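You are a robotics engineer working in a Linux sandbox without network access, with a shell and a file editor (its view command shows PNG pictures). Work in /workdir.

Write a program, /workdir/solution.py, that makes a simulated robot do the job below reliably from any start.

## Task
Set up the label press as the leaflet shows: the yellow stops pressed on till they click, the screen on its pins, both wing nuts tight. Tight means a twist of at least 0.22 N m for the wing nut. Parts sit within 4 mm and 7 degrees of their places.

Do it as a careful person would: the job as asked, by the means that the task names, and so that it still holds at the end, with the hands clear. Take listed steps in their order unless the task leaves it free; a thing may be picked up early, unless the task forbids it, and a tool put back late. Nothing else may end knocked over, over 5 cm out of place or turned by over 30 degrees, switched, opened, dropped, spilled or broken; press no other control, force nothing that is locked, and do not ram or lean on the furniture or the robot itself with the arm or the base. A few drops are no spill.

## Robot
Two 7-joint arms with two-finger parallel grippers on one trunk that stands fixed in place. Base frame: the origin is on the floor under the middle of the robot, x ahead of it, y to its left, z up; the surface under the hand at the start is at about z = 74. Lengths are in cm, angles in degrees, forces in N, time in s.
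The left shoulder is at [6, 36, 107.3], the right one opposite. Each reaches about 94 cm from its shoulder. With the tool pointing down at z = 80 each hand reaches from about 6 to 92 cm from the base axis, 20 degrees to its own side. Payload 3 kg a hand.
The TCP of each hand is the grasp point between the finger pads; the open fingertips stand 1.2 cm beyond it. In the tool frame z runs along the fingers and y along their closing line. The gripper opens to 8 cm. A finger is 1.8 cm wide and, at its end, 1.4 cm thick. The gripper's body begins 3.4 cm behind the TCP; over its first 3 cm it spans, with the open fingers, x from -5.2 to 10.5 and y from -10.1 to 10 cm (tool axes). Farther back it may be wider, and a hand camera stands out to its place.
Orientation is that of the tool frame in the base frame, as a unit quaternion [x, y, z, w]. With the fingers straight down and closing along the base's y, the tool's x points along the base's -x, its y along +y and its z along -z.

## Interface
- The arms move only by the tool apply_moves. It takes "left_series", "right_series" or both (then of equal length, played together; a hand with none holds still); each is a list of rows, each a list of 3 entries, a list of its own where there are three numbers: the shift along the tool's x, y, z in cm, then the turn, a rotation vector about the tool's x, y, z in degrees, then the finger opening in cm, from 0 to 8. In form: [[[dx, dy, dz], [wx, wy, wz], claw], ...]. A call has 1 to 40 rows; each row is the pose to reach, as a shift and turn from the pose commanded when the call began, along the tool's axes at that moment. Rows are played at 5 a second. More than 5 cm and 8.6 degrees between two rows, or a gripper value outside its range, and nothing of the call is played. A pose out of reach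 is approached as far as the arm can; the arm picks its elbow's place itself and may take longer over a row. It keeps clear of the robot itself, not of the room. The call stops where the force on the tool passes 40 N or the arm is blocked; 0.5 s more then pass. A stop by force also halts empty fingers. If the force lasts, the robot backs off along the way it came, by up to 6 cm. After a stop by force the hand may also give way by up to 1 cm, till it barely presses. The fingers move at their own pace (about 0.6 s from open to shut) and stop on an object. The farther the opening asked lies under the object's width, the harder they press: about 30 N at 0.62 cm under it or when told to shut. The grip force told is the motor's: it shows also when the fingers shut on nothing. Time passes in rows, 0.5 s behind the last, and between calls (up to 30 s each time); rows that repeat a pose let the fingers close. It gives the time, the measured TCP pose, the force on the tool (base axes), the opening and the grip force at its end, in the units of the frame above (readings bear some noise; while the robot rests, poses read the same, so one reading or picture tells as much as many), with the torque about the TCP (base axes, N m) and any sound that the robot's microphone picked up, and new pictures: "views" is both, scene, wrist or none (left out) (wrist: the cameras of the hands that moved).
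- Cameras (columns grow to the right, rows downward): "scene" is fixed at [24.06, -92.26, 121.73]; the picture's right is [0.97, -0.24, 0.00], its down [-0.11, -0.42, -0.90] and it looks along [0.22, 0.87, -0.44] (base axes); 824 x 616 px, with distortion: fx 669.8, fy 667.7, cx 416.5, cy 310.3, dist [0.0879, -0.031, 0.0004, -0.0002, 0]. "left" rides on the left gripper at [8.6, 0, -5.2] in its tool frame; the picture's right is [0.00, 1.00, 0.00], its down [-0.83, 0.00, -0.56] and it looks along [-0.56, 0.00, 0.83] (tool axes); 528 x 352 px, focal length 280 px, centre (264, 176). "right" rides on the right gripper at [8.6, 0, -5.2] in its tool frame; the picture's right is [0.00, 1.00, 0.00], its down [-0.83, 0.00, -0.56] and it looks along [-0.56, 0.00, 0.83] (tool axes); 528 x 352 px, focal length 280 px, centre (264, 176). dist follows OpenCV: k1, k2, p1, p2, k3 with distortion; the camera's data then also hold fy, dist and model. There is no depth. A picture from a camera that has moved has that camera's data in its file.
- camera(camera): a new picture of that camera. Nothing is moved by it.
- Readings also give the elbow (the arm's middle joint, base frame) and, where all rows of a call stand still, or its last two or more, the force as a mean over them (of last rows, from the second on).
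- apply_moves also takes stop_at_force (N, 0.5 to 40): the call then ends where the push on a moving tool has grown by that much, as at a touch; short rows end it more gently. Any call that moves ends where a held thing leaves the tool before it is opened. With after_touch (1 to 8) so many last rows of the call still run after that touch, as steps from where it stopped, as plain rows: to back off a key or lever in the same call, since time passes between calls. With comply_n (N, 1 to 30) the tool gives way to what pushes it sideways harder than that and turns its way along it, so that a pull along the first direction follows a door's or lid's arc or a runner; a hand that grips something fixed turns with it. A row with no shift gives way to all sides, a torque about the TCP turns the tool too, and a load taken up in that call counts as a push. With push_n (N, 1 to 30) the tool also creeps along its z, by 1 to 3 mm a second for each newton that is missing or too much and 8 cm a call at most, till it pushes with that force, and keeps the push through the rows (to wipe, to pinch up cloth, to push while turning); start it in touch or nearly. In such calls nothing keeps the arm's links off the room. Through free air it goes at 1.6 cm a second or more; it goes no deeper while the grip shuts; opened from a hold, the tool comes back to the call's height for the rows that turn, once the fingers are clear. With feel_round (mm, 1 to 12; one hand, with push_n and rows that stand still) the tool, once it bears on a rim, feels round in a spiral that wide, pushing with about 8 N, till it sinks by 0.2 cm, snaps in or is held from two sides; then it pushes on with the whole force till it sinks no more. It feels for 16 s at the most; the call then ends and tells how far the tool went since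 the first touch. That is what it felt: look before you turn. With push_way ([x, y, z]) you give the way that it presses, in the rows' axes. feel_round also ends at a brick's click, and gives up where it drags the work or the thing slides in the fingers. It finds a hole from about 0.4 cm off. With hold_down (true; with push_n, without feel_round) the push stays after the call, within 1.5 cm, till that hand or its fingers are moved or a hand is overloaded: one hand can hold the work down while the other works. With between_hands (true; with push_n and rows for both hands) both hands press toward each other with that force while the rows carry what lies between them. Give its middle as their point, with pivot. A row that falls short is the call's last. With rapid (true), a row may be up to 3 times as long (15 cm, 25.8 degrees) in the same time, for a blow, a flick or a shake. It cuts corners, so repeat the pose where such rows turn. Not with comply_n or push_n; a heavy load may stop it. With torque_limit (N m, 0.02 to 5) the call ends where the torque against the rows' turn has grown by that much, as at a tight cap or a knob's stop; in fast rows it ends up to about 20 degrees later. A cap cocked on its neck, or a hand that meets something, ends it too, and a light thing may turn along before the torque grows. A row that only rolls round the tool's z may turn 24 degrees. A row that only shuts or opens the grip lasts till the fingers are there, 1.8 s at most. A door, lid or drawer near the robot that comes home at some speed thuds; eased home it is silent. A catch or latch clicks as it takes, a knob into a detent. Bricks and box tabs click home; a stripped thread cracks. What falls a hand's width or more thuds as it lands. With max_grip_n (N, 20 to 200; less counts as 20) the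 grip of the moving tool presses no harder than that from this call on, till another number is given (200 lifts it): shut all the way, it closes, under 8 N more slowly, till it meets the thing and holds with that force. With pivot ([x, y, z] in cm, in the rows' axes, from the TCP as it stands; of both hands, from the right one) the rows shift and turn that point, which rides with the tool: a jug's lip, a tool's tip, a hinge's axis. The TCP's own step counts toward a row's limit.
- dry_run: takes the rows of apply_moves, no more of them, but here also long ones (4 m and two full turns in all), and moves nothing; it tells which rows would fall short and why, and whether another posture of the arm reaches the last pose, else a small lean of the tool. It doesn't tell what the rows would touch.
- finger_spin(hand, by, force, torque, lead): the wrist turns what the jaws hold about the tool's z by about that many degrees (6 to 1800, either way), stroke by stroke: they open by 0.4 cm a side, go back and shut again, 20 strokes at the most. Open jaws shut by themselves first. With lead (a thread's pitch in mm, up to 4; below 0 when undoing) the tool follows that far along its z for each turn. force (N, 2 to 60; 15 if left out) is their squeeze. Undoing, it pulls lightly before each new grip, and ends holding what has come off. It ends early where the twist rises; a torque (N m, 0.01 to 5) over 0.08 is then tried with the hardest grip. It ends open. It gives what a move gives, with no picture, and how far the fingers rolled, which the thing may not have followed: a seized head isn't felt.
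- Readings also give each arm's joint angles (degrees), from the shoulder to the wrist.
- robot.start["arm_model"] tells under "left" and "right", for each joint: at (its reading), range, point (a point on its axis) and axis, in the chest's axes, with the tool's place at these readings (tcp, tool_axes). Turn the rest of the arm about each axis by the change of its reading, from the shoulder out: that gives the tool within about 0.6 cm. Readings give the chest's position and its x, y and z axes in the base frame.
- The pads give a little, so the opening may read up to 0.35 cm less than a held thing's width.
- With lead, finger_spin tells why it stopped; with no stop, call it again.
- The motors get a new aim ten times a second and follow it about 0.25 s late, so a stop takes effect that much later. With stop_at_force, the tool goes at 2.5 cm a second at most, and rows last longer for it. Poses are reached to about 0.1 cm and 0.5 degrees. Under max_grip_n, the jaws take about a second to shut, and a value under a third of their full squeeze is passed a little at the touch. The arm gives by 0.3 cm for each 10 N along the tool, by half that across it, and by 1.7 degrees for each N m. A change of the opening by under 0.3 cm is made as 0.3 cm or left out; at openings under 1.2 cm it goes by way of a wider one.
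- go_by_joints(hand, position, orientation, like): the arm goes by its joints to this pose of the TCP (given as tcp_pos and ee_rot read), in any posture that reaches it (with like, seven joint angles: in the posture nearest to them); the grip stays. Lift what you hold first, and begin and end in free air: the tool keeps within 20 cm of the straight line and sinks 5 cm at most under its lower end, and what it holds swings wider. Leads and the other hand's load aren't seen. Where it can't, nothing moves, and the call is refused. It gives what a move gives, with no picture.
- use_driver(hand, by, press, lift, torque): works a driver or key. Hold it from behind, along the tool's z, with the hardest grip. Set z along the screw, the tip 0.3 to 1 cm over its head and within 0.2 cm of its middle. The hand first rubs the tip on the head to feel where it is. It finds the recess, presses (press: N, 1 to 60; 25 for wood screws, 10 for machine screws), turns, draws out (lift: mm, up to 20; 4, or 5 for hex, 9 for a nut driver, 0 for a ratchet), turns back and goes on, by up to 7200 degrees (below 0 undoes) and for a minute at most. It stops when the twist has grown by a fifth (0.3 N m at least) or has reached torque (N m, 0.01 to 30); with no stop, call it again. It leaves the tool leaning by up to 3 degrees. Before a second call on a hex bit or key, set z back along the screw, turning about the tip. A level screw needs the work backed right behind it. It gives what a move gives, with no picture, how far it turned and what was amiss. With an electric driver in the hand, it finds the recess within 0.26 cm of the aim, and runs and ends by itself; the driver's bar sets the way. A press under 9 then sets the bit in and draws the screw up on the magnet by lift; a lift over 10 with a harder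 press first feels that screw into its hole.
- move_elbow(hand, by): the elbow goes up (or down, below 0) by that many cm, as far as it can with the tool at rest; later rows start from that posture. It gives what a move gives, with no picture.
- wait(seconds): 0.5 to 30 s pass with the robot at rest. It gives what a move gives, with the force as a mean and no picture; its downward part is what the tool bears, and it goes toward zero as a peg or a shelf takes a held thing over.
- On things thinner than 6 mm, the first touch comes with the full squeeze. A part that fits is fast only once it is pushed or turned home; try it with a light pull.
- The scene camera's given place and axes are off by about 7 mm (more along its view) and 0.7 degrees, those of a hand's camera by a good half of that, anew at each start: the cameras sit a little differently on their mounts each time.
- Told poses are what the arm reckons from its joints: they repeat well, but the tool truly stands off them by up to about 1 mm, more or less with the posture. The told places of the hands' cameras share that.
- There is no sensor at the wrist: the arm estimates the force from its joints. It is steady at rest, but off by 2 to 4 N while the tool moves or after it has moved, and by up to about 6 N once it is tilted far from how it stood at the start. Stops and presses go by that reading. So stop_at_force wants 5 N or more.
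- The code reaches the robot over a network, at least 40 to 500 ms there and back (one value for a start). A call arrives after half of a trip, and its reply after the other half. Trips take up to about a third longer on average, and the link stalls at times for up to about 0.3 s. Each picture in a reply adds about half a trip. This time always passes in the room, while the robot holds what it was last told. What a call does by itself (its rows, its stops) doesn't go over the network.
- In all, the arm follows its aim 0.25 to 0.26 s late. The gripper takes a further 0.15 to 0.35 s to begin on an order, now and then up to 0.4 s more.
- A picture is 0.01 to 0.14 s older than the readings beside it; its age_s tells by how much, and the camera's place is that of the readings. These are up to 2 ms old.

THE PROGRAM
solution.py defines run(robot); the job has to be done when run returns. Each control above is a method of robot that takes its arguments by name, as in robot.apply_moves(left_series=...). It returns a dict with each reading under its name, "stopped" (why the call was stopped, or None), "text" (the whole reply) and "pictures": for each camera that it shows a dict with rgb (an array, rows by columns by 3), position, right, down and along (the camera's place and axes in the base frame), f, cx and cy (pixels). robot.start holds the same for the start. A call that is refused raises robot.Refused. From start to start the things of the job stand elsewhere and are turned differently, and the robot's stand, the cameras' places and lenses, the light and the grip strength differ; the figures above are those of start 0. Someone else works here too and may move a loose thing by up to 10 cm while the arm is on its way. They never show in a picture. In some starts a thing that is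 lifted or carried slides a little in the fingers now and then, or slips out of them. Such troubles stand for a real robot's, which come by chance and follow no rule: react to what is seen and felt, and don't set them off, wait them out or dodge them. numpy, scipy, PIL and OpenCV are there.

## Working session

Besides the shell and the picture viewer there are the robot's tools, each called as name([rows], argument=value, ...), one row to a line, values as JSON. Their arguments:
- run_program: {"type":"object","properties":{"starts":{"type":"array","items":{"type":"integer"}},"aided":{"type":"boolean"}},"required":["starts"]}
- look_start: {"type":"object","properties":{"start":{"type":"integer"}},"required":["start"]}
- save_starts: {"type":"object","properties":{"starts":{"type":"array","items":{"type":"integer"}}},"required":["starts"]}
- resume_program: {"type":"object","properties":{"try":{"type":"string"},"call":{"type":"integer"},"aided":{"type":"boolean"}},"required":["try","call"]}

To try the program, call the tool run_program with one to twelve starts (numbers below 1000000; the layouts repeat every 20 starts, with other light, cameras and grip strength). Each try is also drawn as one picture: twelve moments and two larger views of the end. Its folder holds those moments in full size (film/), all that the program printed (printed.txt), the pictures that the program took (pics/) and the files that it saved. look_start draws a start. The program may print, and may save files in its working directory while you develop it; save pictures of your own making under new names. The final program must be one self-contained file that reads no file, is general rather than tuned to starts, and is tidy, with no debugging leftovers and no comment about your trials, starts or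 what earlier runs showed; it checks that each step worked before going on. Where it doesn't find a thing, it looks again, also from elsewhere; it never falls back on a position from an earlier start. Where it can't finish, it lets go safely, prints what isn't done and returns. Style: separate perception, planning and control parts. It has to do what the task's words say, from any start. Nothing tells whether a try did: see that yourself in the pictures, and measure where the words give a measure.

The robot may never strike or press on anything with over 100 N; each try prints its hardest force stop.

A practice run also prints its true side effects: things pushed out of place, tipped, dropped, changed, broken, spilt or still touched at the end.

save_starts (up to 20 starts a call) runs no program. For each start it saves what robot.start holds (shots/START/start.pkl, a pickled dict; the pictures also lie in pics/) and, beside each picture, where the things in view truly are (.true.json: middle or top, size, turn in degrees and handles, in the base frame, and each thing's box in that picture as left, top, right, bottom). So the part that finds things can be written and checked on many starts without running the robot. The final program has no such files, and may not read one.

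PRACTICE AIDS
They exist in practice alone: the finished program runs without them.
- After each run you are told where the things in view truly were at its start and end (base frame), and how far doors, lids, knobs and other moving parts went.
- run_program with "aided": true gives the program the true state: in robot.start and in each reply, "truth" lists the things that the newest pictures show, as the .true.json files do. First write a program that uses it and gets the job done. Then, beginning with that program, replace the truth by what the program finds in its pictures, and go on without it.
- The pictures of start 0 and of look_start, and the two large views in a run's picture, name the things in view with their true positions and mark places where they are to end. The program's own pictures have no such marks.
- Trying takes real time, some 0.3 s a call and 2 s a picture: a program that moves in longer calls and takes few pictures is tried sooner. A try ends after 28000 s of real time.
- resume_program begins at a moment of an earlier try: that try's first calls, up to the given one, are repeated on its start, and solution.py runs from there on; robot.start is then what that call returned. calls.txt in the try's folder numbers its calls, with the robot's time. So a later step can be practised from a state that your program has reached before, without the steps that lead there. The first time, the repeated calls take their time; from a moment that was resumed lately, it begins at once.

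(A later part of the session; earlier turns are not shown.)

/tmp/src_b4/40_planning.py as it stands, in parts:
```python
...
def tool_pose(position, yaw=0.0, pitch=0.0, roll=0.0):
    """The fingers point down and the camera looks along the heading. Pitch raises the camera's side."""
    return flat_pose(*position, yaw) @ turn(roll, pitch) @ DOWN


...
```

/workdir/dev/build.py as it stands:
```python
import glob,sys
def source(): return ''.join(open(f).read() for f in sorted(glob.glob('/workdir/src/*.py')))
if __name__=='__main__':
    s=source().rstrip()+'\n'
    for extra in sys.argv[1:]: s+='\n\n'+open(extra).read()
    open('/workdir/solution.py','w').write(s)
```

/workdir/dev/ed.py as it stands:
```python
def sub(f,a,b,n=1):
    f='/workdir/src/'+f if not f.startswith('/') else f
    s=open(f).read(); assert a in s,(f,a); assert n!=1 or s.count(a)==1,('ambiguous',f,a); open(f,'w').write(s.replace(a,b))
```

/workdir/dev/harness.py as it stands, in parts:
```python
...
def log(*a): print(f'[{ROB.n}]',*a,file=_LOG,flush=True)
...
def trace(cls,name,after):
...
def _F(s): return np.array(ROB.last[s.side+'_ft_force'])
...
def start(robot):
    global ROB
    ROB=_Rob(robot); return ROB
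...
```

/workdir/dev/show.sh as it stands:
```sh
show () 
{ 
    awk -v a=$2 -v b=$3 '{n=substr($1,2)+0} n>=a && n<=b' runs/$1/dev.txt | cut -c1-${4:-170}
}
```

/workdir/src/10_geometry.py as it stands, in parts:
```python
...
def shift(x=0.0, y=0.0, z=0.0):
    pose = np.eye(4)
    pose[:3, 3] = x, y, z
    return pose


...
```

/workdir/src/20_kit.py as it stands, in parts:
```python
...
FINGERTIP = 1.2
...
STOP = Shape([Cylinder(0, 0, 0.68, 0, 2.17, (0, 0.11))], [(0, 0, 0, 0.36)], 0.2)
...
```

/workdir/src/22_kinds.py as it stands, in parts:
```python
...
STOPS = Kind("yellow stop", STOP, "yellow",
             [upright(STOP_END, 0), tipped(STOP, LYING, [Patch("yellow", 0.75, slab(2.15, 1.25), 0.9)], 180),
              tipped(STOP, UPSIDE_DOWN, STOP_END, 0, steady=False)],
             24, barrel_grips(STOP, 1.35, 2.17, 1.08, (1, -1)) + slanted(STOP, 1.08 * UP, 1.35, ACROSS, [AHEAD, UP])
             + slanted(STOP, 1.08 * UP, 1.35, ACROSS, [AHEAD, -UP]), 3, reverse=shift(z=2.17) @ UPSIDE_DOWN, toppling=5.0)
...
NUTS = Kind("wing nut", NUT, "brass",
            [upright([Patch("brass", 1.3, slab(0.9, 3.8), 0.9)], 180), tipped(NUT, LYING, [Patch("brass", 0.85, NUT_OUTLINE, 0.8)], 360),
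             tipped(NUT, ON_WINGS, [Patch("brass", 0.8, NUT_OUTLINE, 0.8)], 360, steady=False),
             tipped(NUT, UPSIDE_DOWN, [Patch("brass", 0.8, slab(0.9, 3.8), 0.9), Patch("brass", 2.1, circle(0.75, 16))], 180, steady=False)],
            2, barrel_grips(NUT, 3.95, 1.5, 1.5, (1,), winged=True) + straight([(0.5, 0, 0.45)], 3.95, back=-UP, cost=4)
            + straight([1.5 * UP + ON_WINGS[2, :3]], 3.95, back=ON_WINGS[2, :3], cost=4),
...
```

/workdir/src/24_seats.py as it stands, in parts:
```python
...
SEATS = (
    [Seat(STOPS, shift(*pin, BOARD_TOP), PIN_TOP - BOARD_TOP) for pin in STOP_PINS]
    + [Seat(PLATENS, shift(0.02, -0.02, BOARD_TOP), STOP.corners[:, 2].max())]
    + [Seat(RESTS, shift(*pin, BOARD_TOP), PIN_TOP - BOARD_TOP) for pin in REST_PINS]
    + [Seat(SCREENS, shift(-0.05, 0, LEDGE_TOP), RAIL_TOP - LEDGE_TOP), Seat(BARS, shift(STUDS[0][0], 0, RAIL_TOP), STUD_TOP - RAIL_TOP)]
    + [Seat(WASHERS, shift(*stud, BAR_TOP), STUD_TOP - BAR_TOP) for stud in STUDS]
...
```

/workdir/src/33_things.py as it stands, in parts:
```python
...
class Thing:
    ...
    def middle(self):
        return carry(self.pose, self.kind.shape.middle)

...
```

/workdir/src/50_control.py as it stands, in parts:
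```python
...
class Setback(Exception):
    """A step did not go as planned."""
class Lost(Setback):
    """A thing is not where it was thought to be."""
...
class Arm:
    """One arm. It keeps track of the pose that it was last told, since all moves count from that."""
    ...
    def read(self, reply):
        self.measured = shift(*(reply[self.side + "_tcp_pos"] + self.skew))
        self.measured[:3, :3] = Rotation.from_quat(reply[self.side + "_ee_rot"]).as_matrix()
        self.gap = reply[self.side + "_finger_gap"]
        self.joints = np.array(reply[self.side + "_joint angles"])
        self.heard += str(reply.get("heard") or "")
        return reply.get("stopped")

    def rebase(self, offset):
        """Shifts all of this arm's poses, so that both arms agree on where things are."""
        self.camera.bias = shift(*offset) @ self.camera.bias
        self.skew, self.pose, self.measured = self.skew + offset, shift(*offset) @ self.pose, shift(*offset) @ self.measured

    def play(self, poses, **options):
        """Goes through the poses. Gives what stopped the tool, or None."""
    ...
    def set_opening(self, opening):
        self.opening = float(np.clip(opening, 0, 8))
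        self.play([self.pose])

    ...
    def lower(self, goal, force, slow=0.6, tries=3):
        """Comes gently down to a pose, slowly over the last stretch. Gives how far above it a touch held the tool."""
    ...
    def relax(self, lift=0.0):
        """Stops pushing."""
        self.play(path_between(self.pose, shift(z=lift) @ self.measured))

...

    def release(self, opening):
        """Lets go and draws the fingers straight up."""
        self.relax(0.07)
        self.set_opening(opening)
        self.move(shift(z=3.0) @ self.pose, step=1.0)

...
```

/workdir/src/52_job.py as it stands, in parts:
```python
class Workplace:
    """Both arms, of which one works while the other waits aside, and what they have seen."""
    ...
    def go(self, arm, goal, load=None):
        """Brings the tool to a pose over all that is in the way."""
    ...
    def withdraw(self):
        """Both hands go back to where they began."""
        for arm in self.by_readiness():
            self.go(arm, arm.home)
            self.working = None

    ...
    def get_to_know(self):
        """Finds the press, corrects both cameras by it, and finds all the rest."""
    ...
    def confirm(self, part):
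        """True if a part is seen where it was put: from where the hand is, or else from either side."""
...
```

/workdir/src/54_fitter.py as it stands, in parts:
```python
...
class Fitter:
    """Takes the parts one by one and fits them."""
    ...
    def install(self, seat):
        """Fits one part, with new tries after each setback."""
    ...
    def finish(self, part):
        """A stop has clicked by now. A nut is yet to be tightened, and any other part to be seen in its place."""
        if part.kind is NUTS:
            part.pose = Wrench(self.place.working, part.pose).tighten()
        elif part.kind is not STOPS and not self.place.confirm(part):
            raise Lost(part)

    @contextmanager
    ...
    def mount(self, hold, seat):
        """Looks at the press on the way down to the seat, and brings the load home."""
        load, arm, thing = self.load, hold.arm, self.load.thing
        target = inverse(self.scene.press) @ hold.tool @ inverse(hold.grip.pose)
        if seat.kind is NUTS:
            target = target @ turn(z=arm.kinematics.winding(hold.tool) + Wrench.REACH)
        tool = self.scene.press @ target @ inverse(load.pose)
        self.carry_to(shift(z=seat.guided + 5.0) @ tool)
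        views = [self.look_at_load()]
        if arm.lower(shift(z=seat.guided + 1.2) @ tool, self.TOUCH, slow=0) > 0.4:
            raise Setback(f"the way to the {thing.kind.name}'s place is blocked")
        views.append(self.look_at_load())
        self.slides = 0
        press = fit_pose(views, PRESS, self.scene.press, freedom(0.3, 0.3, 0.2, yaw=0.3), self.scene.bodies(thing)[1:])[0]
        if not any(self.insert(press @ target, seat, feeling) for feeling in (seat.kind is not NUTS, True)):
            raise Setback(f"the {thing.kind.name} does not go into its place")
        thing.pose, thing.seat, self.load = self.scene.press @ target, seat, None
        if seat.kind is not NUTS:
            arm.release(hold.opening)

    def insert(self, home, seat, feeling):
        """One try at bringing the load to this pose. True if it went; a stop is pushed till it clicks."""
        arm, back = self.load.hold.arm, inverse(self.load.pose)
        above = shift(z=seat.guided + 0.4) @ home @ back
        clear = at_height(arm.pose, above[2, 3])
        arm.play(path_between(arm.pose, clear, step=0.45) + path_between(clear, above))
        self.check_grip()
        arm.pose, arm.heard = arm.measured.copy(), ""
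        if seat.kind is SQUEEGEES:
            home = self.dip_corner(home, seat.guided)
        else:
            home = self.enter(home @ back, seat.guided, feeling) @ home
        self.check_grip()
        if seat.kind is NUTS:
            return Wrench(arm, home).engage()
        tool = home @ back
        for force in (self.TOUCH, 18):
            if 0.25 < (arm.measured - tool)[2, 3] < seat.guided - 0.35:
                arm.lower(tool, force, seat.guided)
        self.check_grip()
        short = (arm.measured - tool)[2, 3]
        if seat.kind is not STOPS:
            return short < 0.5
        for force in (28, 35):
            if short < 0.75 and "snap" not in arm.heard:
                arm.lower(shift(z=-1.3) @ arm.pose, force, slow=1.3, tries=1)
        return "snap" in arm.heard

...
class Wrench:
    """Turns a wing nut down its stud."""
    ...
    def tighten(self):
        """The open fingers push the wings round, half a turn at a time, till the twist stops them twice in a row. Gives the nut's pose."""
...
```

```bash
cd /workdir; cp -r src /tmp/src_before_pop; python3 - <<'E'
exec(open('/workdir/dev/ed.py').read())
sub('50_control.py','''    def rebase(self, offset):''','''    def clicked(self):
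        """True if a snap was heard, and no pop after it."""
        return self.heard.rfind("snap") > self.heard.rfind("pop")

    def rebase(self, offset):''')
sub('50_control.py','''    def release(self, opening):
        """Lets go and draws the fingers straight up."""
        self.relax(0.07)''','''    def release(self, opening, lift=0.07):
        """Lets go and draws the fingers straight up."""
        self.relax(lift)''')
sub('54_fitter.py','''        """A stop has clicked by now. A nut is yet to be tightened, and any other part to be seen in its place."""
        if part.kind is NUTS:
            part.pose = Wrench(self.place.working, part.pose).tighten()
        elif part.kind is not STOPS and not self.place.confirm(part):
            raise Lost(part)
''','''        """A nut is yet to be tightened, a stop must not have popped off again, and any other part is to be seen in its place."""
        if part.kind is NUTS:
            part.pose = Wrench(self.place.working, part.pose).tighten()
        elif part.kind is STOPS:
            if not self.place.working.clicked():
                self.press_on(part)
        elif not self.place.confirm(part):
            raise Lost(part)

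    def press_on(self, stop):
        """Presses a stop home with the shut fingertips."""
        arm, tool = self.place.working, tool_pose(stop.middle + (0, 0, STOP.middle[2] + FINGERTIP))
        self.place.go(arm, shift(z=self.HOVER) @ tool)
        arm.set_opening(0)
        arm.lower(shift(z=-1.3) @ tool, 30, slow=1.8, tries=1)
        arm.release(2.0)
        if not arm.clicked():
            raise Setback("a yellow stop does not click")
''')
sub('54_fitter.py','''        if seat.kind is not NUTS:
            arm.release(hold.opening)

    def insert''','''        if seat.kind is STOPS:
            arm.release(hold.opening, lift=0.0)
        elif seat.kind is not NUTS:
            arm.release(hold.opening)

    def insert''')
sub('54_fitter.py','''            if short < 0.75 and "snap" not in arm.heard:
                arm.lower(shift(z=-1.3) @ arm.pose, force, slow=1.3, tries=1)
        return "snap" in arm.heard''','''            if short < 0.75 and not arm.clicked():
                arm.lower(shift(z=-1.3) @ arm.pose, force, slow=1.3, tries=1)
        return arm.clicked()''')
E
grep -n "def tool_pose" -A6 src/10_geometry.py; grep -n "FINGERTIP" src/*.py | head
cat > dev/x_pop.py <<'E'
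_rel=Arm.release
_N=[0]
def _release(s,opening,lift=0.07):
    if lift==0.0:
        _N[0]+=1
        if _N[0]>=2:
            s.play([shift(z=0.25*_N[0]-0.1)@s.measured]*3); log('PULLED',s.heard,_F(s),s.measured[2,3])
    _rel(s,opening,lift)
Arm.release=_release
trace(Fitter,'press_on',lambda r,s,p:(s.place.working.heard,))
def run(robot):
    robot=start(robot)
    place=Workplace(robot); place.get_to_know(); f=Fitter(place)
    for seat in SEATS[:3]:
        f.install(seat); log('== installed',place.working.heard)
    place.withdraw()
E
python3 dev/build.py dev/harness.py dev/x_pop.py
```

```text
src/20_kit.py:10:FINGERTIP = 1.2
src/20_kit.py:19:        tip = [(inner, -0.8), (outer, -0.8), (outer, FINGERTIP + margin), (inner, FINGERTIP + margin)]
src/22_kinds.py:93:    tip = shift(z=FINGERTIP)
src/22_kinds.py:111:    middle, lying = shape.middle, max(0, FINGERTIP + 0.12 - np.abs(shape.corners[:, 0]).max())
src/22_kinds.py:143:            2, [grip for aside in (0, 2.5, -2.5, 5, -5) for grip in straight([(0, aside, FINGERTIP + 0.12)], 4.8, AHEAD, cost=2 * abs(aside))],
src/22_kinds.py:146:               4, [grip for aside in (0, 0.35, -0.35, 0.65, -0.65) for grip in straight([(aside, 0, FINGERTIP + 0.04)], 2.18, cost=25 * abs(aside))],
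src/22_kinds.py:156:               24, leaning(straight([(0, 0, FINGERTIP + 0.2)], 4.4)), 2)
src/42_planner.py:127:    skin, tip = carry(thing.pose, thing.kind.skin), shift(z=FINGERTIP)
src/42_planner.py:134:        depths = np.minimum(0.9 - np.abs(points[:, 0]), FINGERTIP - points[:, 2])
src/42_planner.py:323:            corners = carry(tool, np.c_[rectangle((-0.9, 0.9), sides), np.full(4, FINGERTIP)])
```

run_program(starts=[70])

```text
start 70: the program ran to its end; ended at 515 s after 209 calls; force stops 0; side effects: none; picture: runs/047_start70/film.png
truly, at the start (base frame, cm): white platen middle [59.1, 42.8, 75.0], turned 9.0 degrees; rubber screen rest middle [39.4, -24.5, 75.1], turned 129.0 degrees; rubber screen rest middle [46.1, -22.4, 75.1], turned -178.0 degrees; printing screen middle [54.7, 26.8, 75.0], turned -79.0 degrees; clamp bar middle [56.5, -27.4, 75.5], turned -89.0 degrees; thick washer middle [55.3, -38.7, 75.3], turned -89.0 degrees; counterweight middle [28.1, -4.6, 74.6], turned 122.0 degrees; thick washer middle [55.4, -44.1, 75.3], turned -89.0 degrees; counterweight middle [28.7, 14.9, 74.6], turned 0.0 degrees; squeegee middle [72.5, -27.5, 77.0], turned 172.0 degrees; ink pot middle [38.5, 35.9, 76.8], turned -89.0 degrees; yellow lay stop middle [70.0, -19.6, 74.7], turned -29.0 degrees; yellow lay stop middle [27.9, -38.5, 74.7], turned -33.0 degrees; yellow lay stop middle [35.9, -32.5, 74.7], turned -70.0 degrees; wing nut middle [48.7, -28.4, 74.7], turned -140.0 degrees; ribbed rest middle [56.6, -32.9, 74.6], turned -89.0 degrees
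truly, at the end (base frame, cm): white platen middle [59.1, 42.8, 75.0], turned 9.0 degrees; rubber screen rest middle [39.4, -24.5, 75.1], turned 129.0 degrees; rubber screen rest middle [46.1, -22.4, 75.1], turned -178.0 degrees; printing screen middle [54.7, 26.8, 75.0], turned -79.0 degrees; clamp bar middle [56.5, -27.4, 75.5], turned -89.0 degrees; thick washer middle [55.3, -38.7, 75.3], turned -89.0 degrees; counterweight middle [28.1, -4.6, 74.6], turned 122.0 degrees; thick washer middle [55.4, -44.1, 75.3], turned -89.0 degrees; counterweight middle [28.7, 14.9, 74.6], turned 0.0 degrees; squeegee middle [72.5, -27.5, 77.0], turned 172.0 degrees; ink pot middle [38.5, 35.9, 76.8], turned -89.0 degrees; yellow lay stop middle [36.7, -3.0, 76.6], turned -168.0 degrees; yellow lay stop middle [39.0, 0.7, 76.6], turned -173.0 degrees; yellow lay stop middle [45.0, 0.7, 76.6], turned -133.0 degrees; wing nut middle [48.7, -28.4, 74.7], turned -140.0 degrees; wing nut middle [36.8, -19.7, 74.7], turned -7.0 degrees
truly, parts that move: hinged press rail turns from 0 (shut) to 35 (open) degrees: -0 at the start, -0 to -0 on the way, -0 at the end
```

```bash
cd /workdir; . dev/show.sh; show 047_start70 90 209 200 | grep -v "next_transfer\|recheck\|set_opening\|take in"
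```

```text
[96] lower 8.0 short 0.09 miss [ 0.07 -0.02] F [ 1.7  0.  -0.7]
[97]   ! apply_moves stopped in row 14 (right hand): the force on the tool changed by as much as was asked; the commanded pose now lies on the row's li snap
[97] lower 28 short 1.24 miss [ 0.07 -0.04] F [ 1.7 -0.5 -0.3]
[100] == installed snap
[108] lower 8.0 short 0.17 miss [0.04 0.02] F [ 0.7  0.5 -1. ]
[112] lower 8.0 short 0.13 miss [-0.03 -0.06] F [ 0.2  1.  -1.3]
[122] lower 8.0 short 0.06 miss [-0.03  0.01] F [0.9 1.6 1.1]
[127] lower 8.0 short 0.26 miss [ 0.11 -0.09] F [0.6 0.7 0. ]
[135] lower 8.0 short -0.01 miss [0.   0.04] F [ 0.6  0.6 -0.3]
[144] lower 8.0 short 0.10 miss [ 0.02 -0.02] F [4.4 1.  1.9]
[145]   ! apply_moves stopped in row 14 (right hand): the force on the tool changed by as much as was asked; the commanded pose now lies on the row's li snap
[145] lower 28 short 1.27 miss [ 0.04 -0.01] F [1.3 0.5 0.1]
[146] PULLED snap [  6.4   4.1 -11.4] 77.42226683853802
[149] == installed snap
[154] lower 8.0 short 0.00 miss [0.03 0.04] F [ 0.   1.3 -1.6]
[158] lower 8.0 short 0.07 miss [-0.   -0.04] F [ 0.7 -0.1  1.1]
[168] lower 8.0 short 0.00 miss [0.   0.04] F [0.5 0.9 0. ]
[172] lower 8.0 short 0.07 miss [0.02 0.  ] F [1.7 1.4 1.7]
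[181] lower 8.0 short 0.04 miss [ 0.02 -0.02] F [1.1 0.2 0.5]
[186] lower 8.0 short 0.23 miss [ 0.04 -0.02] F [1.5 0.6 6. ]
[194] lower 8.0 short 0.07 miss [-0.01  0.08] F [-0.1  0.5 -0.1]
[202] lower 8.0 short 0.07 miss [0.05 0.04] F [ 1.6  0.5 -0.7]
[203]   ! apply_moves stopped in row 14 (right hand): the force on the tool changed by as much as was asked; the commanded pose now lies on the row's li snap
[203] lower 28 short 1.28 miss [0.08 0.04] F [ 1.6 -0.5 -0.3]
[204] PULLED snap [  5.1   4.  -16.8] 77.36871597980523
[207] == installed snap
```

```bash
cd /workdir; cat > dev/x_pop.py <<'E'
_ins=Fitter.insert
_low=Arm.lower
_SKIP=[0]
def _insert(s,*a):
    _SKIP[0]=1
    try: _ins(s,*a)
    finally: _SKIP[0]=0
    log('heard in insert:',s.load.hold.arm.heard)
    return True
Fitter.insert=_insert
def _lower(s,g,f,*a,**k):
    if _SKIP[0] and f>20: return 1.3
    return _low(s,g,f,*a,**k)
Arm.lower=_lower
trace(Fitter,'press_on',lambda r,s,p:(s.place.working.heard,))
def run(robot):
    robot=start(robot); robot.cap=260
    place=Workplace(robot); place.get_to_know(); f=Fitter(place)
    for seat in SEATS[:3]:
        f.install(seat); log('== installed',place.working.heard)
    place.withdraw()
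E
python3 dev/build.py dev/harness.py dev/x_pop.py
```

```text
(no output)
```

run_program(starts=[70])

```text
start 70: the program ran to its end; ended at 560 s after 220 calls; force stops 0; side effects: none; picture: runs/048_start70/film.png
truly, at the start (base frame, cm): white platen middle [59.1, 42.8, 75.0], turned 9.0 degrees; rubber screen rest middle [39.4, -24.5, 75.1], turned 129.0 degrees; rubber screen rest middle [46.1, -22.4, 75.1], turned -178.0 degrees; printing screen middle [54.7, 26.8, 75.0], turned -79.0 degrees; clamp bar middle [56.5, -27.4, 75.5], turned -89.0 degrees; thick washer middle [55.3, -38.7, 75.3], turned -89.0 degrees; counterweight middle [28.1, -4.6, 74.6], turned 122.0 degrees; thick washer middle [55.4, -44.1, 75.3], turned -89.0 degrees; counterweight middle [28.7, 14.9, 74.6], turned 0.0 degrees; squeegee middle [72.5, -27.5, 77.0], turned 172.0 degrees; ink pot middle [38.5, 35.9, 76.8], turned -89.0 degrees; yellow lay stop middle [70.0, -19.6, 74.7], turned -29.0 degrees; yellow lay stop middle [27.9, -38.5, 74.7], turned -33.0 degrees; yellow lay stop middle [35.9, -32.5, 74.7], turned -70.0 degrees; wing nut middle [48.7, -28.4, 74.7], turned -140.0 degrees; ribbed rest middle [56.6, -32.9, 74.6], turned -89.0 degrees
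truly, at the end (base frame, cm): white platen middle [59.1, 42.8, 75.0], turned 9.0 degrees; rubber screen rest middle [39.4, -24.5, 75.1], turned 129.0 degrees; rubber screen rest middle [46.1, -22.4, 75.1], turned -178.0 degrees; printing screen middle [54.7, 26.8, 75.0], turned -79.0 degrees; clamp bar middle [56.5, -27.4, 75.5], turned -89.0 degrees; thick washer middle [55.3, -38.7, 75.3], turned -89.0 degrees; counterweight middle [28.1, -4.6, 74.6], turned 122.0 degrees; thick washer middle [55.4, -44.1, 75.3], turned -89.0 degrees; counterweight middle [28.7, 14.9, 74.6], turned 0.0 degrees; squeegee middle [72.5, -27.5, 77.0], turned 172.0 degrees; ink pot middle [38.5, 35.9, 76.8], turned -89.0 degrees; yellow lay stop middle [36.7, -3.0, 76.6], turned 118.0 degrees; yellow lay stop middle [39.0, 0.7, 76.6], turned 179.0 degrees; yellow lay stop middle [45.0, 0.7, 76.6], turned -135.0 degrees; wing nut middle [48.7, -28.4, 74.7], turned -140.0 degrees; wing nut middle [36.8, -19.7, 74.7], turned -7.0 degrees
truly, parts that move: hinged press rail turns from 0 (shut) to 35 (open) degrees: -0 at the start, -0 to -0 on the way, -0 at the end
```

```bash
cd /workdir; . dev/show.sh; show 048_start70 90 220 200 | grep -v "next_transfer\|recheck\|take in\|lower 8"
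```

```text
[98]   ! apply_moves stopped in row 3 (right hand): it sank and bears again, or is held from two sides; the commanded pose is now the measured one snap
[98] enter FELT [ 0.05 -0.05]
[98] heard in insert: snap
[101] == installed snap
[111] set_opening 0.0 gap 2.08 grip 45.4
[125] set_opening 0.0 gap 1.28 grip 45.0
[138] set_opening 0.0 gap 1.28 grip 44.9
[147]   ! apply_moves stopped in row 3 (right hand): it sank and bears again, or is held from two sides; the commanded pose is now the measured one 
[147] enter FELT [ 0.13 -0.08]
[147] insert MISSED
[147] heard in insert: 
[152] set_opening 0.0 gap 0.0 grip 34.8
[153]   ! apply_moves stopped in row 36 (right hand): the force on the tool changed by as much as was asked; the commanded pose now lies on the row's li snap
[153] lower 30 short 1.25 miss [0.04 0.08] F [-0.2  0.1  3.5]
[156] press_on snap
[156] == installed snap
[158] take SETBACK the yellow stop lies turned another way
[158] advance SETBACK the yellow stop lies turned another way
[164] set_opening 0.0 gap 1.29 grip 45.3
[176] set_opening 0.0 gap 1.29 grip 44.4
[188] set_opening 0.0 gap 1.28 grip 45.4
[200] set_opening 0.0 gap 1.28 grip 44.9
[209]   ! apply_moves stopped in row 3 (right hand): it sank and bears again, or is held from two sides; the commanded pose is now the measured one 
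[209] enter FELT [0.07 0.04]
[209] insert MISSED
[209] heard in insert: 
[214] set_opening 0.0 gap 0.0 grip 34.8
[215]   ! apply_moves stopped in row 33 (right hand): the force on the tool changed by as much as was asked; the commanded pose now lies on the row's li snap
[215] lower 30 short 1.29 miss [0.07 0.09] F [-0.2 -1.2  3.2]
[218] press_on snap
[218] == installed snap
```

```bash
cd /workdir; python3 dev/build.py; wc -l solution.py; python3 -m pyflakes solution.py 2>&1 | head; grep -n "open(\|pickle\|truth\|print(" solution.py; head -22 solution.py; awk '{ if (length($0)>150) n++ } END {print n, "long lines"}' solution.py; cp solution.py dev/final_v1.py; md5sum solution.py
```

```text
2400 solution.py
python3.13: No module named pyflakes
2393:        print("The press is set up.")
2395:        print(f"Stopped, as {setback}. Not done: {', '.join(seat.kind.name for seat in left)}.")
"""Sets up the label press as its leaflet shows.

Lengths are in cm, angles in degrees, forces in N. Poses are 4 x 4 matrices.
The file has five parts: geometry, the kit's dimensions, perception, planning and control.
"""
import itertools
from contextlib import contextmanager, suppress
from dataclasses import dataclass, field, replace
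from functools import cached_property, lru_cache

import cv2
import numpy as np
from scipy import ndimage
from scipy.optimize import least_squares
from scipy.spatial.transform import Rotation


# ======================================================================================
# Geometry
# ======================================================================================

AHEAD, ACROSS, UP = np.eye(3)
 long lines
110c6df386e8698e73583c3f95551e35  solution.py
```

run_program(starts=[102,103,104,105,111,112])

```text
start 102: the program ran to its end; ended at 1516 s after 591 calls; force stops 0; side effects: none; picture: runs/049_start102/film.png
truly, at the start (base frame, cm): white platen middle [57.4, 39.9, 75.0], turned -66.0 degrees; rubber screen rest middle [39.3, -12.1, 75.1], turned -94.0 degrees; rubber screen rest middle [59.0, -63.2, 75.1], turned -57.0 degrees; printing screen middle [64.6, 19.7, 75.0], turned -86.0 degrees; clamp bar middle [64.2, -38.4, 75.5], turned -89.0 degrees; thick washer middle [62.8, -49.7, 75.3], turned -89.0 degrees; counterweight middle [39.1, 2.4, 74.6], turned 121.0 degrees; thick washer middle [62.9, -55.1, 75.3], turned -89.0 degrees; counterweight middle [39.6, 11.9, 74.6], turned 47.0 degrees; squeegee middle [43.7, -48.0, 77.0], turned 104.0 degrees; ink pot middle [47.8, 26.3, 76.8], turned -168.0 degrees; yellow lay stop middle [53.2, -30.5, 74.7], turned -170.0 degrees; yellow lay stop middle [37.6, -29.1, 74.7], turned -61.0 degrees; yellow lay stop middle [65.1, -60.9, 74.7], turned 158.0 degrees; wing nut middle [39.6, -54.7, 74.7], turned 46.0 degrees; wing nut middle [46.3, -57.9, 74.7], turned 177.0 degrees
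truly, at the end (base frame, cm): rubber screen rest middle [44.0, -8.0, 76.6], turned -94.0 degrees; rubber screen rest middle [44.0, -18.0, 76.6], turned -57.0 degrees; printing screen middle [52.0, -13.0, 78.8], turned -90.0 degrees; clamp bar middle [62.1, -12.9, 80.1], turned 90.0 degrees; thick washer middle [62.0, -8.1, 80.5], turned 0.0 degrees; counterweight middle [68.5, -13.0, 80.4], turned 122.0 degrees; thick washer middle [62.0, -18.0, 80.5], turned -86.0 degrees; counterweight middle [68.6, -13.1, 79.2], turned 47.0 degrees; squeegee middle [51.0, -25.5, 78.9], turned 91.0 degrees; ink pot middle [51.1, -0.8, 78.3], turned 117.0 degrees; wing nut middle [62.0, -18.0, 81.7], turned -171.0 degrees; wing nut middle [62.0, -8.0, 81.7], turned -165.0 degrees; hinged press rail middle [63.6, -13.0, 78.5], turned to -0.0 degrees (shut 0.0, open 35.0); slotted block middle [52.5, -51.5, 75.5], turned -90.0 degrees; ribbed rest middle [64.2, -43.9, 74.6], turned -90.0 degrees; black-lidded ink tub middle [93.5, 36.0, 79.2], turned -65.0 degrees
truly, parts that move: hinged press rail turns from 0 (shut) to 35 (open) degrees: -0 at the start, -0 to -0 on the way, -0 at the end
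The press is set up.

start 103: the program ran to its end; ended at 1424 s after 601 calls; force stops 0; side effects: none; picture: runs/049_start103/film.png
truly, at the start (base frame, cm): white platen middle [34.4, 42.4, 75.0], turned -106.0 degrees; rubber screen rest middle [59.0, -5.6, 75.1], turned 146.0 degrees; rubber screen rest middle [28.7, -8.0, 75.1], turned 35.0 degrees; printing screen middle [40.8, 27.5, 75.0], turned -85.0 degrees; clamp bar middle [56.1, -28.8, 75.5], turned -87.0 degrees; thick washer middle [55.2, -40.0, 75.3], turned -87.0 degrees; counterweight middle [60.8, 15.6, 74.6], turned 121.0 degrees; thick washer middle [55.4, -45.4, 75.3], turned -87.0 degrees; counterweight middle [23.7, -0.5, 74.6], turned -142.0 degrees; squeegee middle [64.6, -35.1, 77.0], turned 12.0 degrees; ink pot middle [64.9, 37.3, 76.8], turned -29.0 degrees; yellow lay stop middle [39.2, -28.4, 74.7], turned -151.0 degrees; yellow lay stop middle [62.9, -50.4, 74.7], turned -33.0 degrees; yellow lay stop middle [46.7, -24.9, 74.7], turned 28.0 degrees; wing nut middle [30.2, 9.5, 74.7], turned -109.0 degrees; wing nut middle [29.8, -14.6, 74.7], turned -24.0 degrees
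truly, at the end (base frame, cm): rubber screen rest middle [34.0, -3.0, 76.6], turned 114.0 degrees; rubber screen rest middle [34.1, 7.0, 76.6], turned 35.0 degrees; printing screen middle [42.0, 2.0, 78.8], turned -90.0 degrees; clamp bar middle [52.0, 1.9, 80.1], turned -89.0 degrees; thick washer middle [52.0, -3.0, 80.5], turned -90.0 degrees; counterweight middle [58.6, 2.0, 80.4], turned 106.0 degrees; thick washer middle [52.0, 7.0, 80.5], turned 1.0 degrees; counterweight middle [58.6, 2.0, 79.2], turned -142.0 degrees; squeegee middle [40.9, -10.5, 78.9], turned 90.0 degrees; ink pot middle [41.1, 14.2, 78.3], turned -104.0 degrees; wing nut middle [52.0, 7.0, 81.7], turned 28.0 degrees; wing nut middle [52.0, -3.0, 81.7], turned 18.0 degrees; label press leaflet middle [78.9, 10.3, 87.3], turned -85.0 degrees; hinged press rail middle [53.6, 2.0, 78.5], turned to -0.0 degrees (shut 0.0, open 35.0); ribbed rest middle [56.3, -34.1, 74.6], turned -87.0 degrees; slotted block middle [42.5, -36.5, 75.5], turned -90.0 degrees
truly, parts that move: hinged press rail turns from 0 (shut) to 35 (open) degrees: -0 at the start, -0 to -0 on the way, -0 at the end
The press is set up.

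start 104: the program ran to its end; ended at 1690 s after 645 calls; force stops 1, the hardest at 40 N; side effects: none; picture: runs/049_start104/film.png
truly, at the start (base frame, cm): white platen middle [53.5, 39.3, 75.0], turned 152.0 degrees; rubber screen rest middle [63.2, -41.5, 75.1], turned -12.0 degrees; rubber screen rest middle [29.5, -29.1, 75.1], turned 131.0 degrees; printing screen middle [49.6, 15.3, 75.0], turned -89.0 degrees; clamp bar middle [53.9, -35.9, 75.5], turned -86.0 degrees; thick washer middle [53.2, -47.2, 75.3], turned -86.0 degrees; counterweight middle [28.5, -1.9, 74.6], turned 91.0 degrees; thick washer middle [53.6, -52.6, 75.3], turned -86.0 degrees; counterweight middle [35.8, 17.2, 74.6], turned -72.0 degrees; squeegee middle [59.7, -57.7, 74.9], turned 85.0 degrees; ink pot middle [34.3, 31.5, 76.8], turned -161.0 degrees; yellow lay stop middle [36.3, -53.4, 74.7], turned 69.0 degrees; yellow lay stop middle [58.1, -19.1, 74.7], turned -74.0 degrees; yellow lay stop middle [63.8, -36.8, 74.7], turned 113.0 degrees; wing nut middle [29.2, -21.5, 74.7], turned -98.0 degrees; wing nut middle [45.3, -25.0, 74.7], turned -49.0 degrees
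truly, at the end (base frame, cm): white platen middle [42.0, -8.0, 76.5], turned 90.0 degrees; rubber screen rest middle [34.1, -3.0, 76.6], turned -12.0 degrees; rubber screen rest middle [34.1, -13.0, 76.6], turned 120.0 degrees; printing screen middle [42.0, -7.9, 78.8], turned -90.0 degrees; clamp bar middle [52.0, -8.1, 80.1], turned 91.0 degrees; thick washer middle [51.9, -3.0, 80.5], turned 0.0 degrees; counterweight middle [58.7, -8.0, 80.4], turned -88.0 degrees; thick washer middle [52.0, -13.0, 80.5], turned 0.0 degrees; counterweight middle [58.6, -8.0, 79.2], turned -72.0 degrees; squeegee middle [41.1, -20.5, 78.9], turned 90.0 degrees; ink pot middle [41.1, 3.8, 78.3], turned -86.0 degrees; wing nut middle [52.0, -3.0, 81.7], turned -135.0 degrees; wing nut middle [52.0, -13.0, 81.7], turned 14.0 degrees; hinged press rail middle [53.6, -8.0, 78.5], turned to -0.0 degrees (shut 0.0, open 35.0); ribbed rest middle [54.1, -41.4, 74.6], turned -87.0 degrees; label press leaflet middle [72.9, -4.1, 87.3], turned -86.0 degrees
truly, parts that move: hinged press rail turns from 0 (shut) to 35 (open) degrees: -0 at the start, -0 to -0 on the way, -0 at the end
The press is set up.

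start 105: the program ran to its end; ended at 1592 s after 641 calls; force stops 0; side effects: none; picture: runs/049_start105/film.png
truly, at the start (base frame, cm): white platen middle [68.9, 47.1, 75.0], turned -132.0 degrees; rubber screen rest middle [36.5, -17.0, 75.1], turned -140.0 degrees; rubber screen rest middle [59.3, -38.1, 75.1], turned 58.0 degrees; printing screen middle [47.3, 27.3, 75.0], turned 102.0 degrees; clamp bar middle [52.2, -25.8, 75.5], turned -91.0 degrees; thick washer middle [50.5, -37.0, 75.3], turned -91.0 degrees; counterweight middle [44.5, 57.2, 74.6], turned 134.0 degrees; thick washer middle [50.4, -42.4, 75.3], turned -91.0 degrees; counterweight middle [29.7, 18.8, 74.6], turned 178.0 degrees; squeegee middle [71.8, -21.5, 77.0], turned -144.0 degrees; ink pot middle [36.1, 44.5, 76.8], turned -142.0 degrees; yellow lay stop middle [46.7, -27.5, 74.7], turned 40.0 degrees; yellow lay stop middle [37.4, -28.2, 74.7], turned 76.0 degrees; yellow lay stop middle [32.5, -14.7, 74.7], turned 178.0 degrees; wing nut middle [59.5, -6.5, 74.7], turned -54.0 degrees; wing nut middle [59.9, -20.9, 74.7], turned 11.0 degrees
truly, at the end (base frame, cm): rubber screen rest middle [34.0, 7.0, 76.6], turned -68.0 degrees; rubber screen rest middle [34.1, -3.0, 76.6], turned 59.0 degrees; printing screen middle [42.0, 1.9, 78.8], turned -90.0 degrees; clamp bar middle [52.1, 2.0, 80.1], turned -90.0 degrees; thick washer middle [52.1, 7.0, 80.5], turned -90.0 degrees; counterweight middle [58.6, 2.0, 80.4], turned 134.0 degrees; thick washer middle [52.1, -3.0, 80.5], turned -89.0 degrees; counterweight middle [58.6, 1.9, 79.2], turned -165.0 degrees; squeegee middle [40.9, -10.5, 78.9], turned -90.0 degrees; ink pot middle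 [41.1, 14.0, 78.3], turned 143.0 degrees; wing nut middle [52.0, 7.0, 81.7], turned 24.0 degrees; wing nut middle [52.0, -3.0, 81.7], turned -160.0 degrees; hinged press rail middle [53.6, 2.0, 78.5], turned to -0.0 degrees (shut 0.0, open 35.0); label press leaflet middle [78.9, 7.9, 87.3], turned -85.0 degrees; blue-lidded ink tub middle [83.5, -37.0, 79.2], turned -102.0 degrees; ribbed rest middle [52.2, -31.6, 74.6], turned -91.0 degrees
truly, parts that move: hinged press rail turns from 0 (shut) to 35 (open) degrees: -0 at the start, -0 to -0 on the way, -0 at the end
The press is set up.

start 111: the program ran to its end; ended at 1311 s after 593 calls; force stops 0; side effects: none; picture: runs/049_start111/film.png
truly, at the start (base frame, cm): white platen middle [53.3, 45.4, 75.0], turned 55.0 degrees; rubber screen rest middle [70.3, -32.3, 75.1], turned -152.0 degrees; rubber screen rest middle [45.0, -33.9, 75.1], turned -49.0 degrees; printing screen middle [57.8, 19.6, 75.0], turned 43.0 degrees; clamp bar middle [62.8, -34.3, 75.5], turned -90.0 degrees; thick washer middle [61.2, -45.5, 75.3], turned -90.0 degrees; counterweight middle [38.3, 14.1, 74.6], turned -39.0 degrees; thick washer middle [61.1, -50.9, 75.3], turned -90.0 degrees; counterweight middle [37.5, 3.3, 74.6], turned -33.0 degrees; squeegee middle [50.9, -55.0, 77.0], turned 110.0 degrees; ink pot middle [36.5, 30.0, 76.8], turned -14.0 degrees; yellow lay stop middle [73.1, -37.0, 74.7], turned -16.0 degrees; yellow lay stop middle [43.6, -24.5, 74.7], turned 103.0 degrees; yellow lay stop middle [36.4, -4.0, 74.7], turned 161.0 degrees; wing nut middle [51.2, -27.1, 74.7], turned 141.0 degrees; wing nut middle [70.7, -55.2, 74.7], turned 35.0 degrees
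truly, at the end (base frame, cm): rubber screen rest middle [44.0, -3.0, 76.6], turned -149.0 degrees; rubber screen rest middle [44.1, -13.0, 76.6], turned -48.0 degrees; printing screen middle [51.9, -8.0, 78.8], turned -90.0 degrees; clamp bar middle [62.0, -7.9, 80.1], turned -90.0 degrees; thick washer middle [62.1, -13.0, 80.5], turned -90.0 degrees; counterweight middle [68.6, -8.0, 79.2], turned -39.0 degrees; thick washer middle [62.1, -3.0, 80.5], turned -90.0 degrees; counterweight middle [68.6, -8.1, 80.4], turned -33.0 degrees; squeegee middle [51.0, -20.5, 78.9], turned 91.0 degrees; ink pot middle [51.0, 3.9, 78.3], turned 61.0 degrees; wing nut middle [62.0, -3.0, 81.7], turned 44.0 degrees; wing nut middle [62.0, -13.0, 81.7], turned 11.0 degrees; slotted block middle [52.5, -46.5, 75.5], turned -90.0 degrees; ribbed rest middle [62.7, -40.0, 74.6], turned -90.0 degrees; hinged press rail middle [63.6, -8.0, 78.5], turned to -0.0 degrees (shut 0.0, open 35.0)
truly, parts that move: hinged press rail turns from 0 (shut) to 35 (open) degrees: -0 at the start, -0 to -0 on the way, -0 at the end
The press is set up.

start 112: the program ran to its end; ended at 1491 s after 476 calls; force stops 0; side effects: press stop on the floor; picture: runs/049_start112/film.png
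truly, at the start (base frame, cm): white platen middle [67.2, 46.4, 75.0], turned 125.0 degrees; rubber screen rest middle [70.1, -21.7, 75.1], turned -30.0 degrees; rubber screen rest middle [49.9, -6.8, 75.1], turned -50.0 degrees; printing screen middle [68.8, 28.7, 75.0], turned -69.0 degrees; clamp bar middle [84.3, -25.4, 75.5], turned -95.0 degrees; thick washer middle [81.9, -36.4, 75.3], turned -95.0 degrees; counterweight middle [52.6, 33.9, 74.6], turned -139.0 degrees; thick washer middle [81.5, -41.8, 75.3], turned -95.0 degrees; counterweight middle [48.3, 15.7, 74.6], turned 116.0 degrees; squeegee middle [50.8, -39.0, 77.0], turned -114.0 degrees; ink pot middle [55.3, 52.3, 76.8], turned -10.0 degrees; yellow lay stop middle [80.4, -14.2, 74.7], turned 156.0 degrees; yellow lay stop middle [50.0, 0.3, 74.7], turned -135.0 degrees; yellow lay stop middle [59.0, -17.1, 74.7], turned 121.0 degrees; wing nut middle [58.9, -23.0, 74.7], turned 1.0 degrees; wing nut middle [49.6, -27.3, 74.7], turned 10.0 degrees
truly, at the end (base frame, cm): white platen middle [67.2, 46.4, 75.0], turned 125.0 degrees; rubber screen rest middle [70.1, -21.7, 75.1], turned -30.0 degrees; rubber screen rest middle [49.9, -6.8, 75.1], turned -50.0 degrees; printing screen middle [68.8, 28.7, 75.0], turned -69.0 degrees; clamp bar middle [84.3, -25.4, 75.5], turned -95.0 degrees; thick washer middle [81.9, -36.4, 75.3], turned -95.0 degrees; counterweight middle [52.6, 33.9, 74.6], turned -139.0 degrees; thick washer middle [81.5, -41.8, 75.3], turned -95.0 degrees; counterweight middle [48.3, 15.7, 74.6], turned 116.0 degrees; squeegee middle [50.7, -39.0, 77.0], turned -114.0 degrees; ink pot middle [55.3, 52.3, 76.8], turned -10.0 degrees; yellow lay stop middle [65.0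, 5.7, 76.6], turned 122.0 degrees; yellow lay stop middle [59.0, 5.7, 76.6], turned 134.0 degrees; wing nut middle [58.9, -23.0, 74.7], turned 1.0 degrees; wing nut middle [74.0, -28.9, 74.7], turned 122.0 degrees; slotted block middle [62.5, -36.5, 75.5], turned -90.0 degrees
Stopped, as no yellow stop was found where it can be taken. Not done: yellow stop, platen, rubber rest, rubber rest, screen, clamp bar, washer, washer, wing nut, wing nut, counterweight, counterweight, ink pot, squeegee.
```

View /workdir/runs/049_start112/film.png

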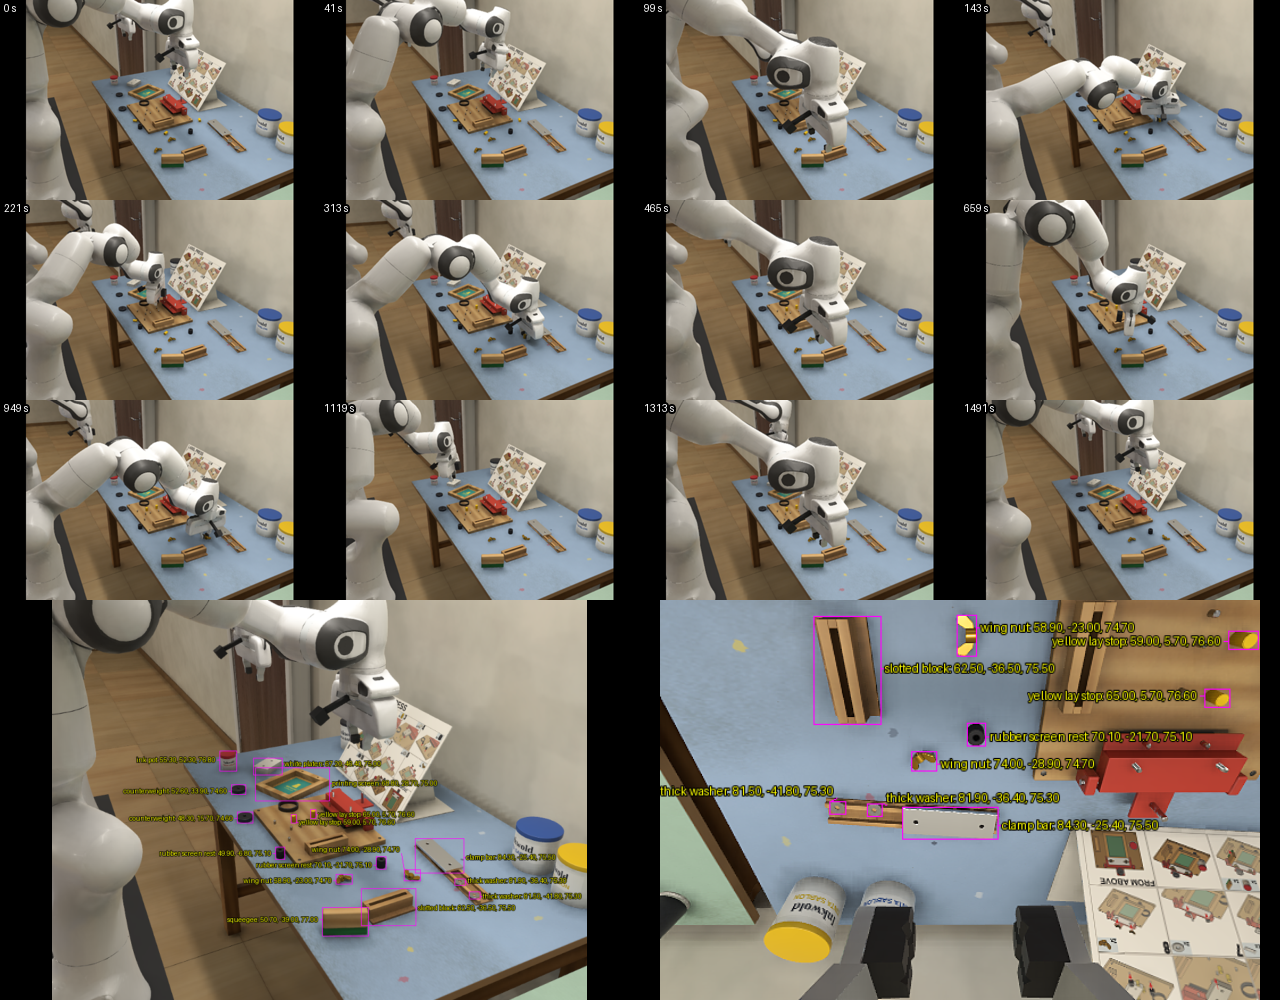

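```bash
cd /workdir; ls runs/049_start112; ls runs/049_start112/pics | head -150 | grep png | tr '\n' ' '; echo; sed -n '52,230p' runs/049_start112/calls.txt | awk '{printf "%s:%s:%s ", $1,$2,substr($4,1,3)} END {print ""}'; grep -v "apply_moves$\|camera$" runs/049_start104/calls.txt | head
```

```text
calls.txt
film
film.png
pics
printed.txt
solution.py
000_left.png 000_right.png 000_scene.png 007_left.png 010_left.png 012_left.png 015_left.png 017_left.png 019_left.png 023_right.png 025_right.png 028_right.png 030_right.png 032_right.png 035_right.png 038_right.png 040_right.png 043_right.png 045_right.png 048_right.png 050_right.png 055_left.png 057_left.png 060_left.png 062_left.png 065_left.png 067_left.png 071_right.png 074_right.png 076_right.png 080_right.png 089_right.png 091_right.png 094_right.png 104_right.png 107_right.png 110_right.png 112_right.png 115_right.png 124_right.png 126_right.png 128_right.png 132_right.png 140_right.png 142_right.png 146_right.png 155_right.png 157_right.png 161_right.png 163_right.png 165_right.png 174_right.png 176_right.png 180_right.png 184_right.png 186_right.png 189_right.png 191_right.png 194_right.png 196_right.png 199_right.png 201_right.png 203_right.png 205_right.png 207_right.png 211_left.png 213_left.png 215_left.png 217_left.png 219_left.png 224_left.png 226_left.png 228_left.png 230_left.png 233_left.png 
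52:104.9:cam 53:109.3:app 54:109.4:cam 55:126.7:app 56:132.4:app 57:132.4:cam 58:134.7:app 59:134.8:cam 60:137.8:app 61:137.9:cam 62:141.5:app 63:142.7:app 64:142.8:cam 65:148.9:app 66:154.7:app 67:155.4:app 68:156.4:app 69:158.2:app 70:169.4:app 71:169.4:cam 72:172.5:app 73:172.6:cam 74:176.2:app 75:177.4:app 76:177.5:cam 77:186.2:app 78:188.9:app 79:194.7:app 80:195.5:app 81:196.6:app 82:198.4:app 83:205.5:app 84:205.6:cam 85:208.4:app 86:208.5:cam 87:212.4:app 88:213.6:app 89:213.7:cam 90:217.9:app 91:218.0:cam 92:221.1:app 93:221.1:cam 94:222.5:app 95:226.1:app 96:229.8:app 97:230.6:app 98:231.8:app 99:233.5:app 100:240.6:app 101:240.6:cam 102:242.3:app 103:242.4:cam 104:245.3:app 105:245.4:cam 106:249.2:app 107:250.4:app 108:250.4:cam 109:255.9:app 110:261.7:app 111:262.4:app 112:263.6:app 113:265.4:app 114:272.0:app 115:272.1:cam 116:275.1:app 117:275.2:cam 118:279.1:app 119:280.3:app 120:280.3:cam 121:289.0:app 122:290.8:app 123:296.6:app 124:297.3:app 125:298.7:app 126:300.5:app 127:306.4:app 128:306.4:cam 129:309.3:app 130:309.4:cam 131:313.2:app 132:314.4:app 133:314.4:cam 134:318.9:app 135:319.0:cam 136:321.9:app 137:321.9:cam 138:323.2:app 139:326.8:app 140:330.6:app 141:331.4:app 142:332.5:app 143:334.3:app 144:340.9:app 145:341.0:cam 146:343.8:app 147:343.9:cam 148:347.8:app 149:348.9:app 150:349.0:cam 151:352.2:app 152:353.8:wai 153:358.3:app 154:358.4:cam 155:363.8:app 156:363.9:cam 157:378.5:app 158:378.6:cam 159:395.6:app 160:395.6:cam 161:414.6:app 162:414.7:cam 163:432.3:app 164:432.4:cam 165:437.7:app 166:437.7:cam 167:442.6:app 168:442.7:cam 169:447.7:app 170:447.8:cam 171:453.3:app 172:453.3:cam 173:458.6:app 174:458.7:cam 175:464.8:app 176:467.2:app 177:467.2:cam 178:472.5:app 179:472.6:cam 180:477.4:app 181:477.5:cam 182:482.6:app 183:482.6:cam 184:488.1:app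 185:488.3:cam 186:489.1:app 187:491.5:go_ 188:494.1:app 189:494.1:cam 190:503.1:app 191:503.1:cam 192:507.5:app 193:507.6:cam 194:515.8:app 195:515.8:cam 196:525.2:app 197:525.3:cam 198:537.0:app 199:537.1:cam 200:544.2:app 201:544.2:cam 202:547.6:app 203:547.6:cam 204:553.0:app 205:553.1:cam 206:561.3:app 207:561.3:cam 208:570.5:app 209:570.6:cam 210:578.7:app 211:578.8:cam 212:584.0:app 213:584.1:cam 214:589.0:app 215:589.1:cam 216:594.1:app 217:594.2:cam 218:599.6:app 219:599.7:cam 220:605.0:app 221:605.0:cam 222:611.1:app 223:613.5:app 224:613.6:cam 225:618.9:app 226:618.9:cam 227:623.8:app 228:623.9:cam 229:628.9:app 230:629.0:cam 
56 147.3 s go_by_joints
74 200.5 s go_by_joints
275 763.5 s go_by_joints
434 1136.7 s go_by_joints
605 1572.1 s go_by_joints
620 1622.0 s go_by_joints
644 1684.6 s go_by_joints
```

```bash
cd /workdir; python3 - <<'E'
import json,glob
from PIL import Image,ImageDraw
fs=[f'runs/049_start112/pics/{n}_right.png' for n in (155,157,161,163,165,174,176,180,184)]
W=Image.new('RGB',(528*3,352*3))
for i,f in enumerate(fs):
    im=Image.open(f).convert('RGB'); j=json.load(open(f[:-4]+'.json'))
    ImageDraw.Draw(im).text((4,4),f[-14:]+' '+str([round(x,1) for x in j['position']]),fill=(255,0,0))
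    W.paste(im,(528*(i%3),352*(i//3)))
W.save('/tmp/a.png'); print(j.keys())
E
```

```text
dict_keys(['position', 'right', 'down', 'along', 'f', 'cx', 'cy', 'age_s'])
```

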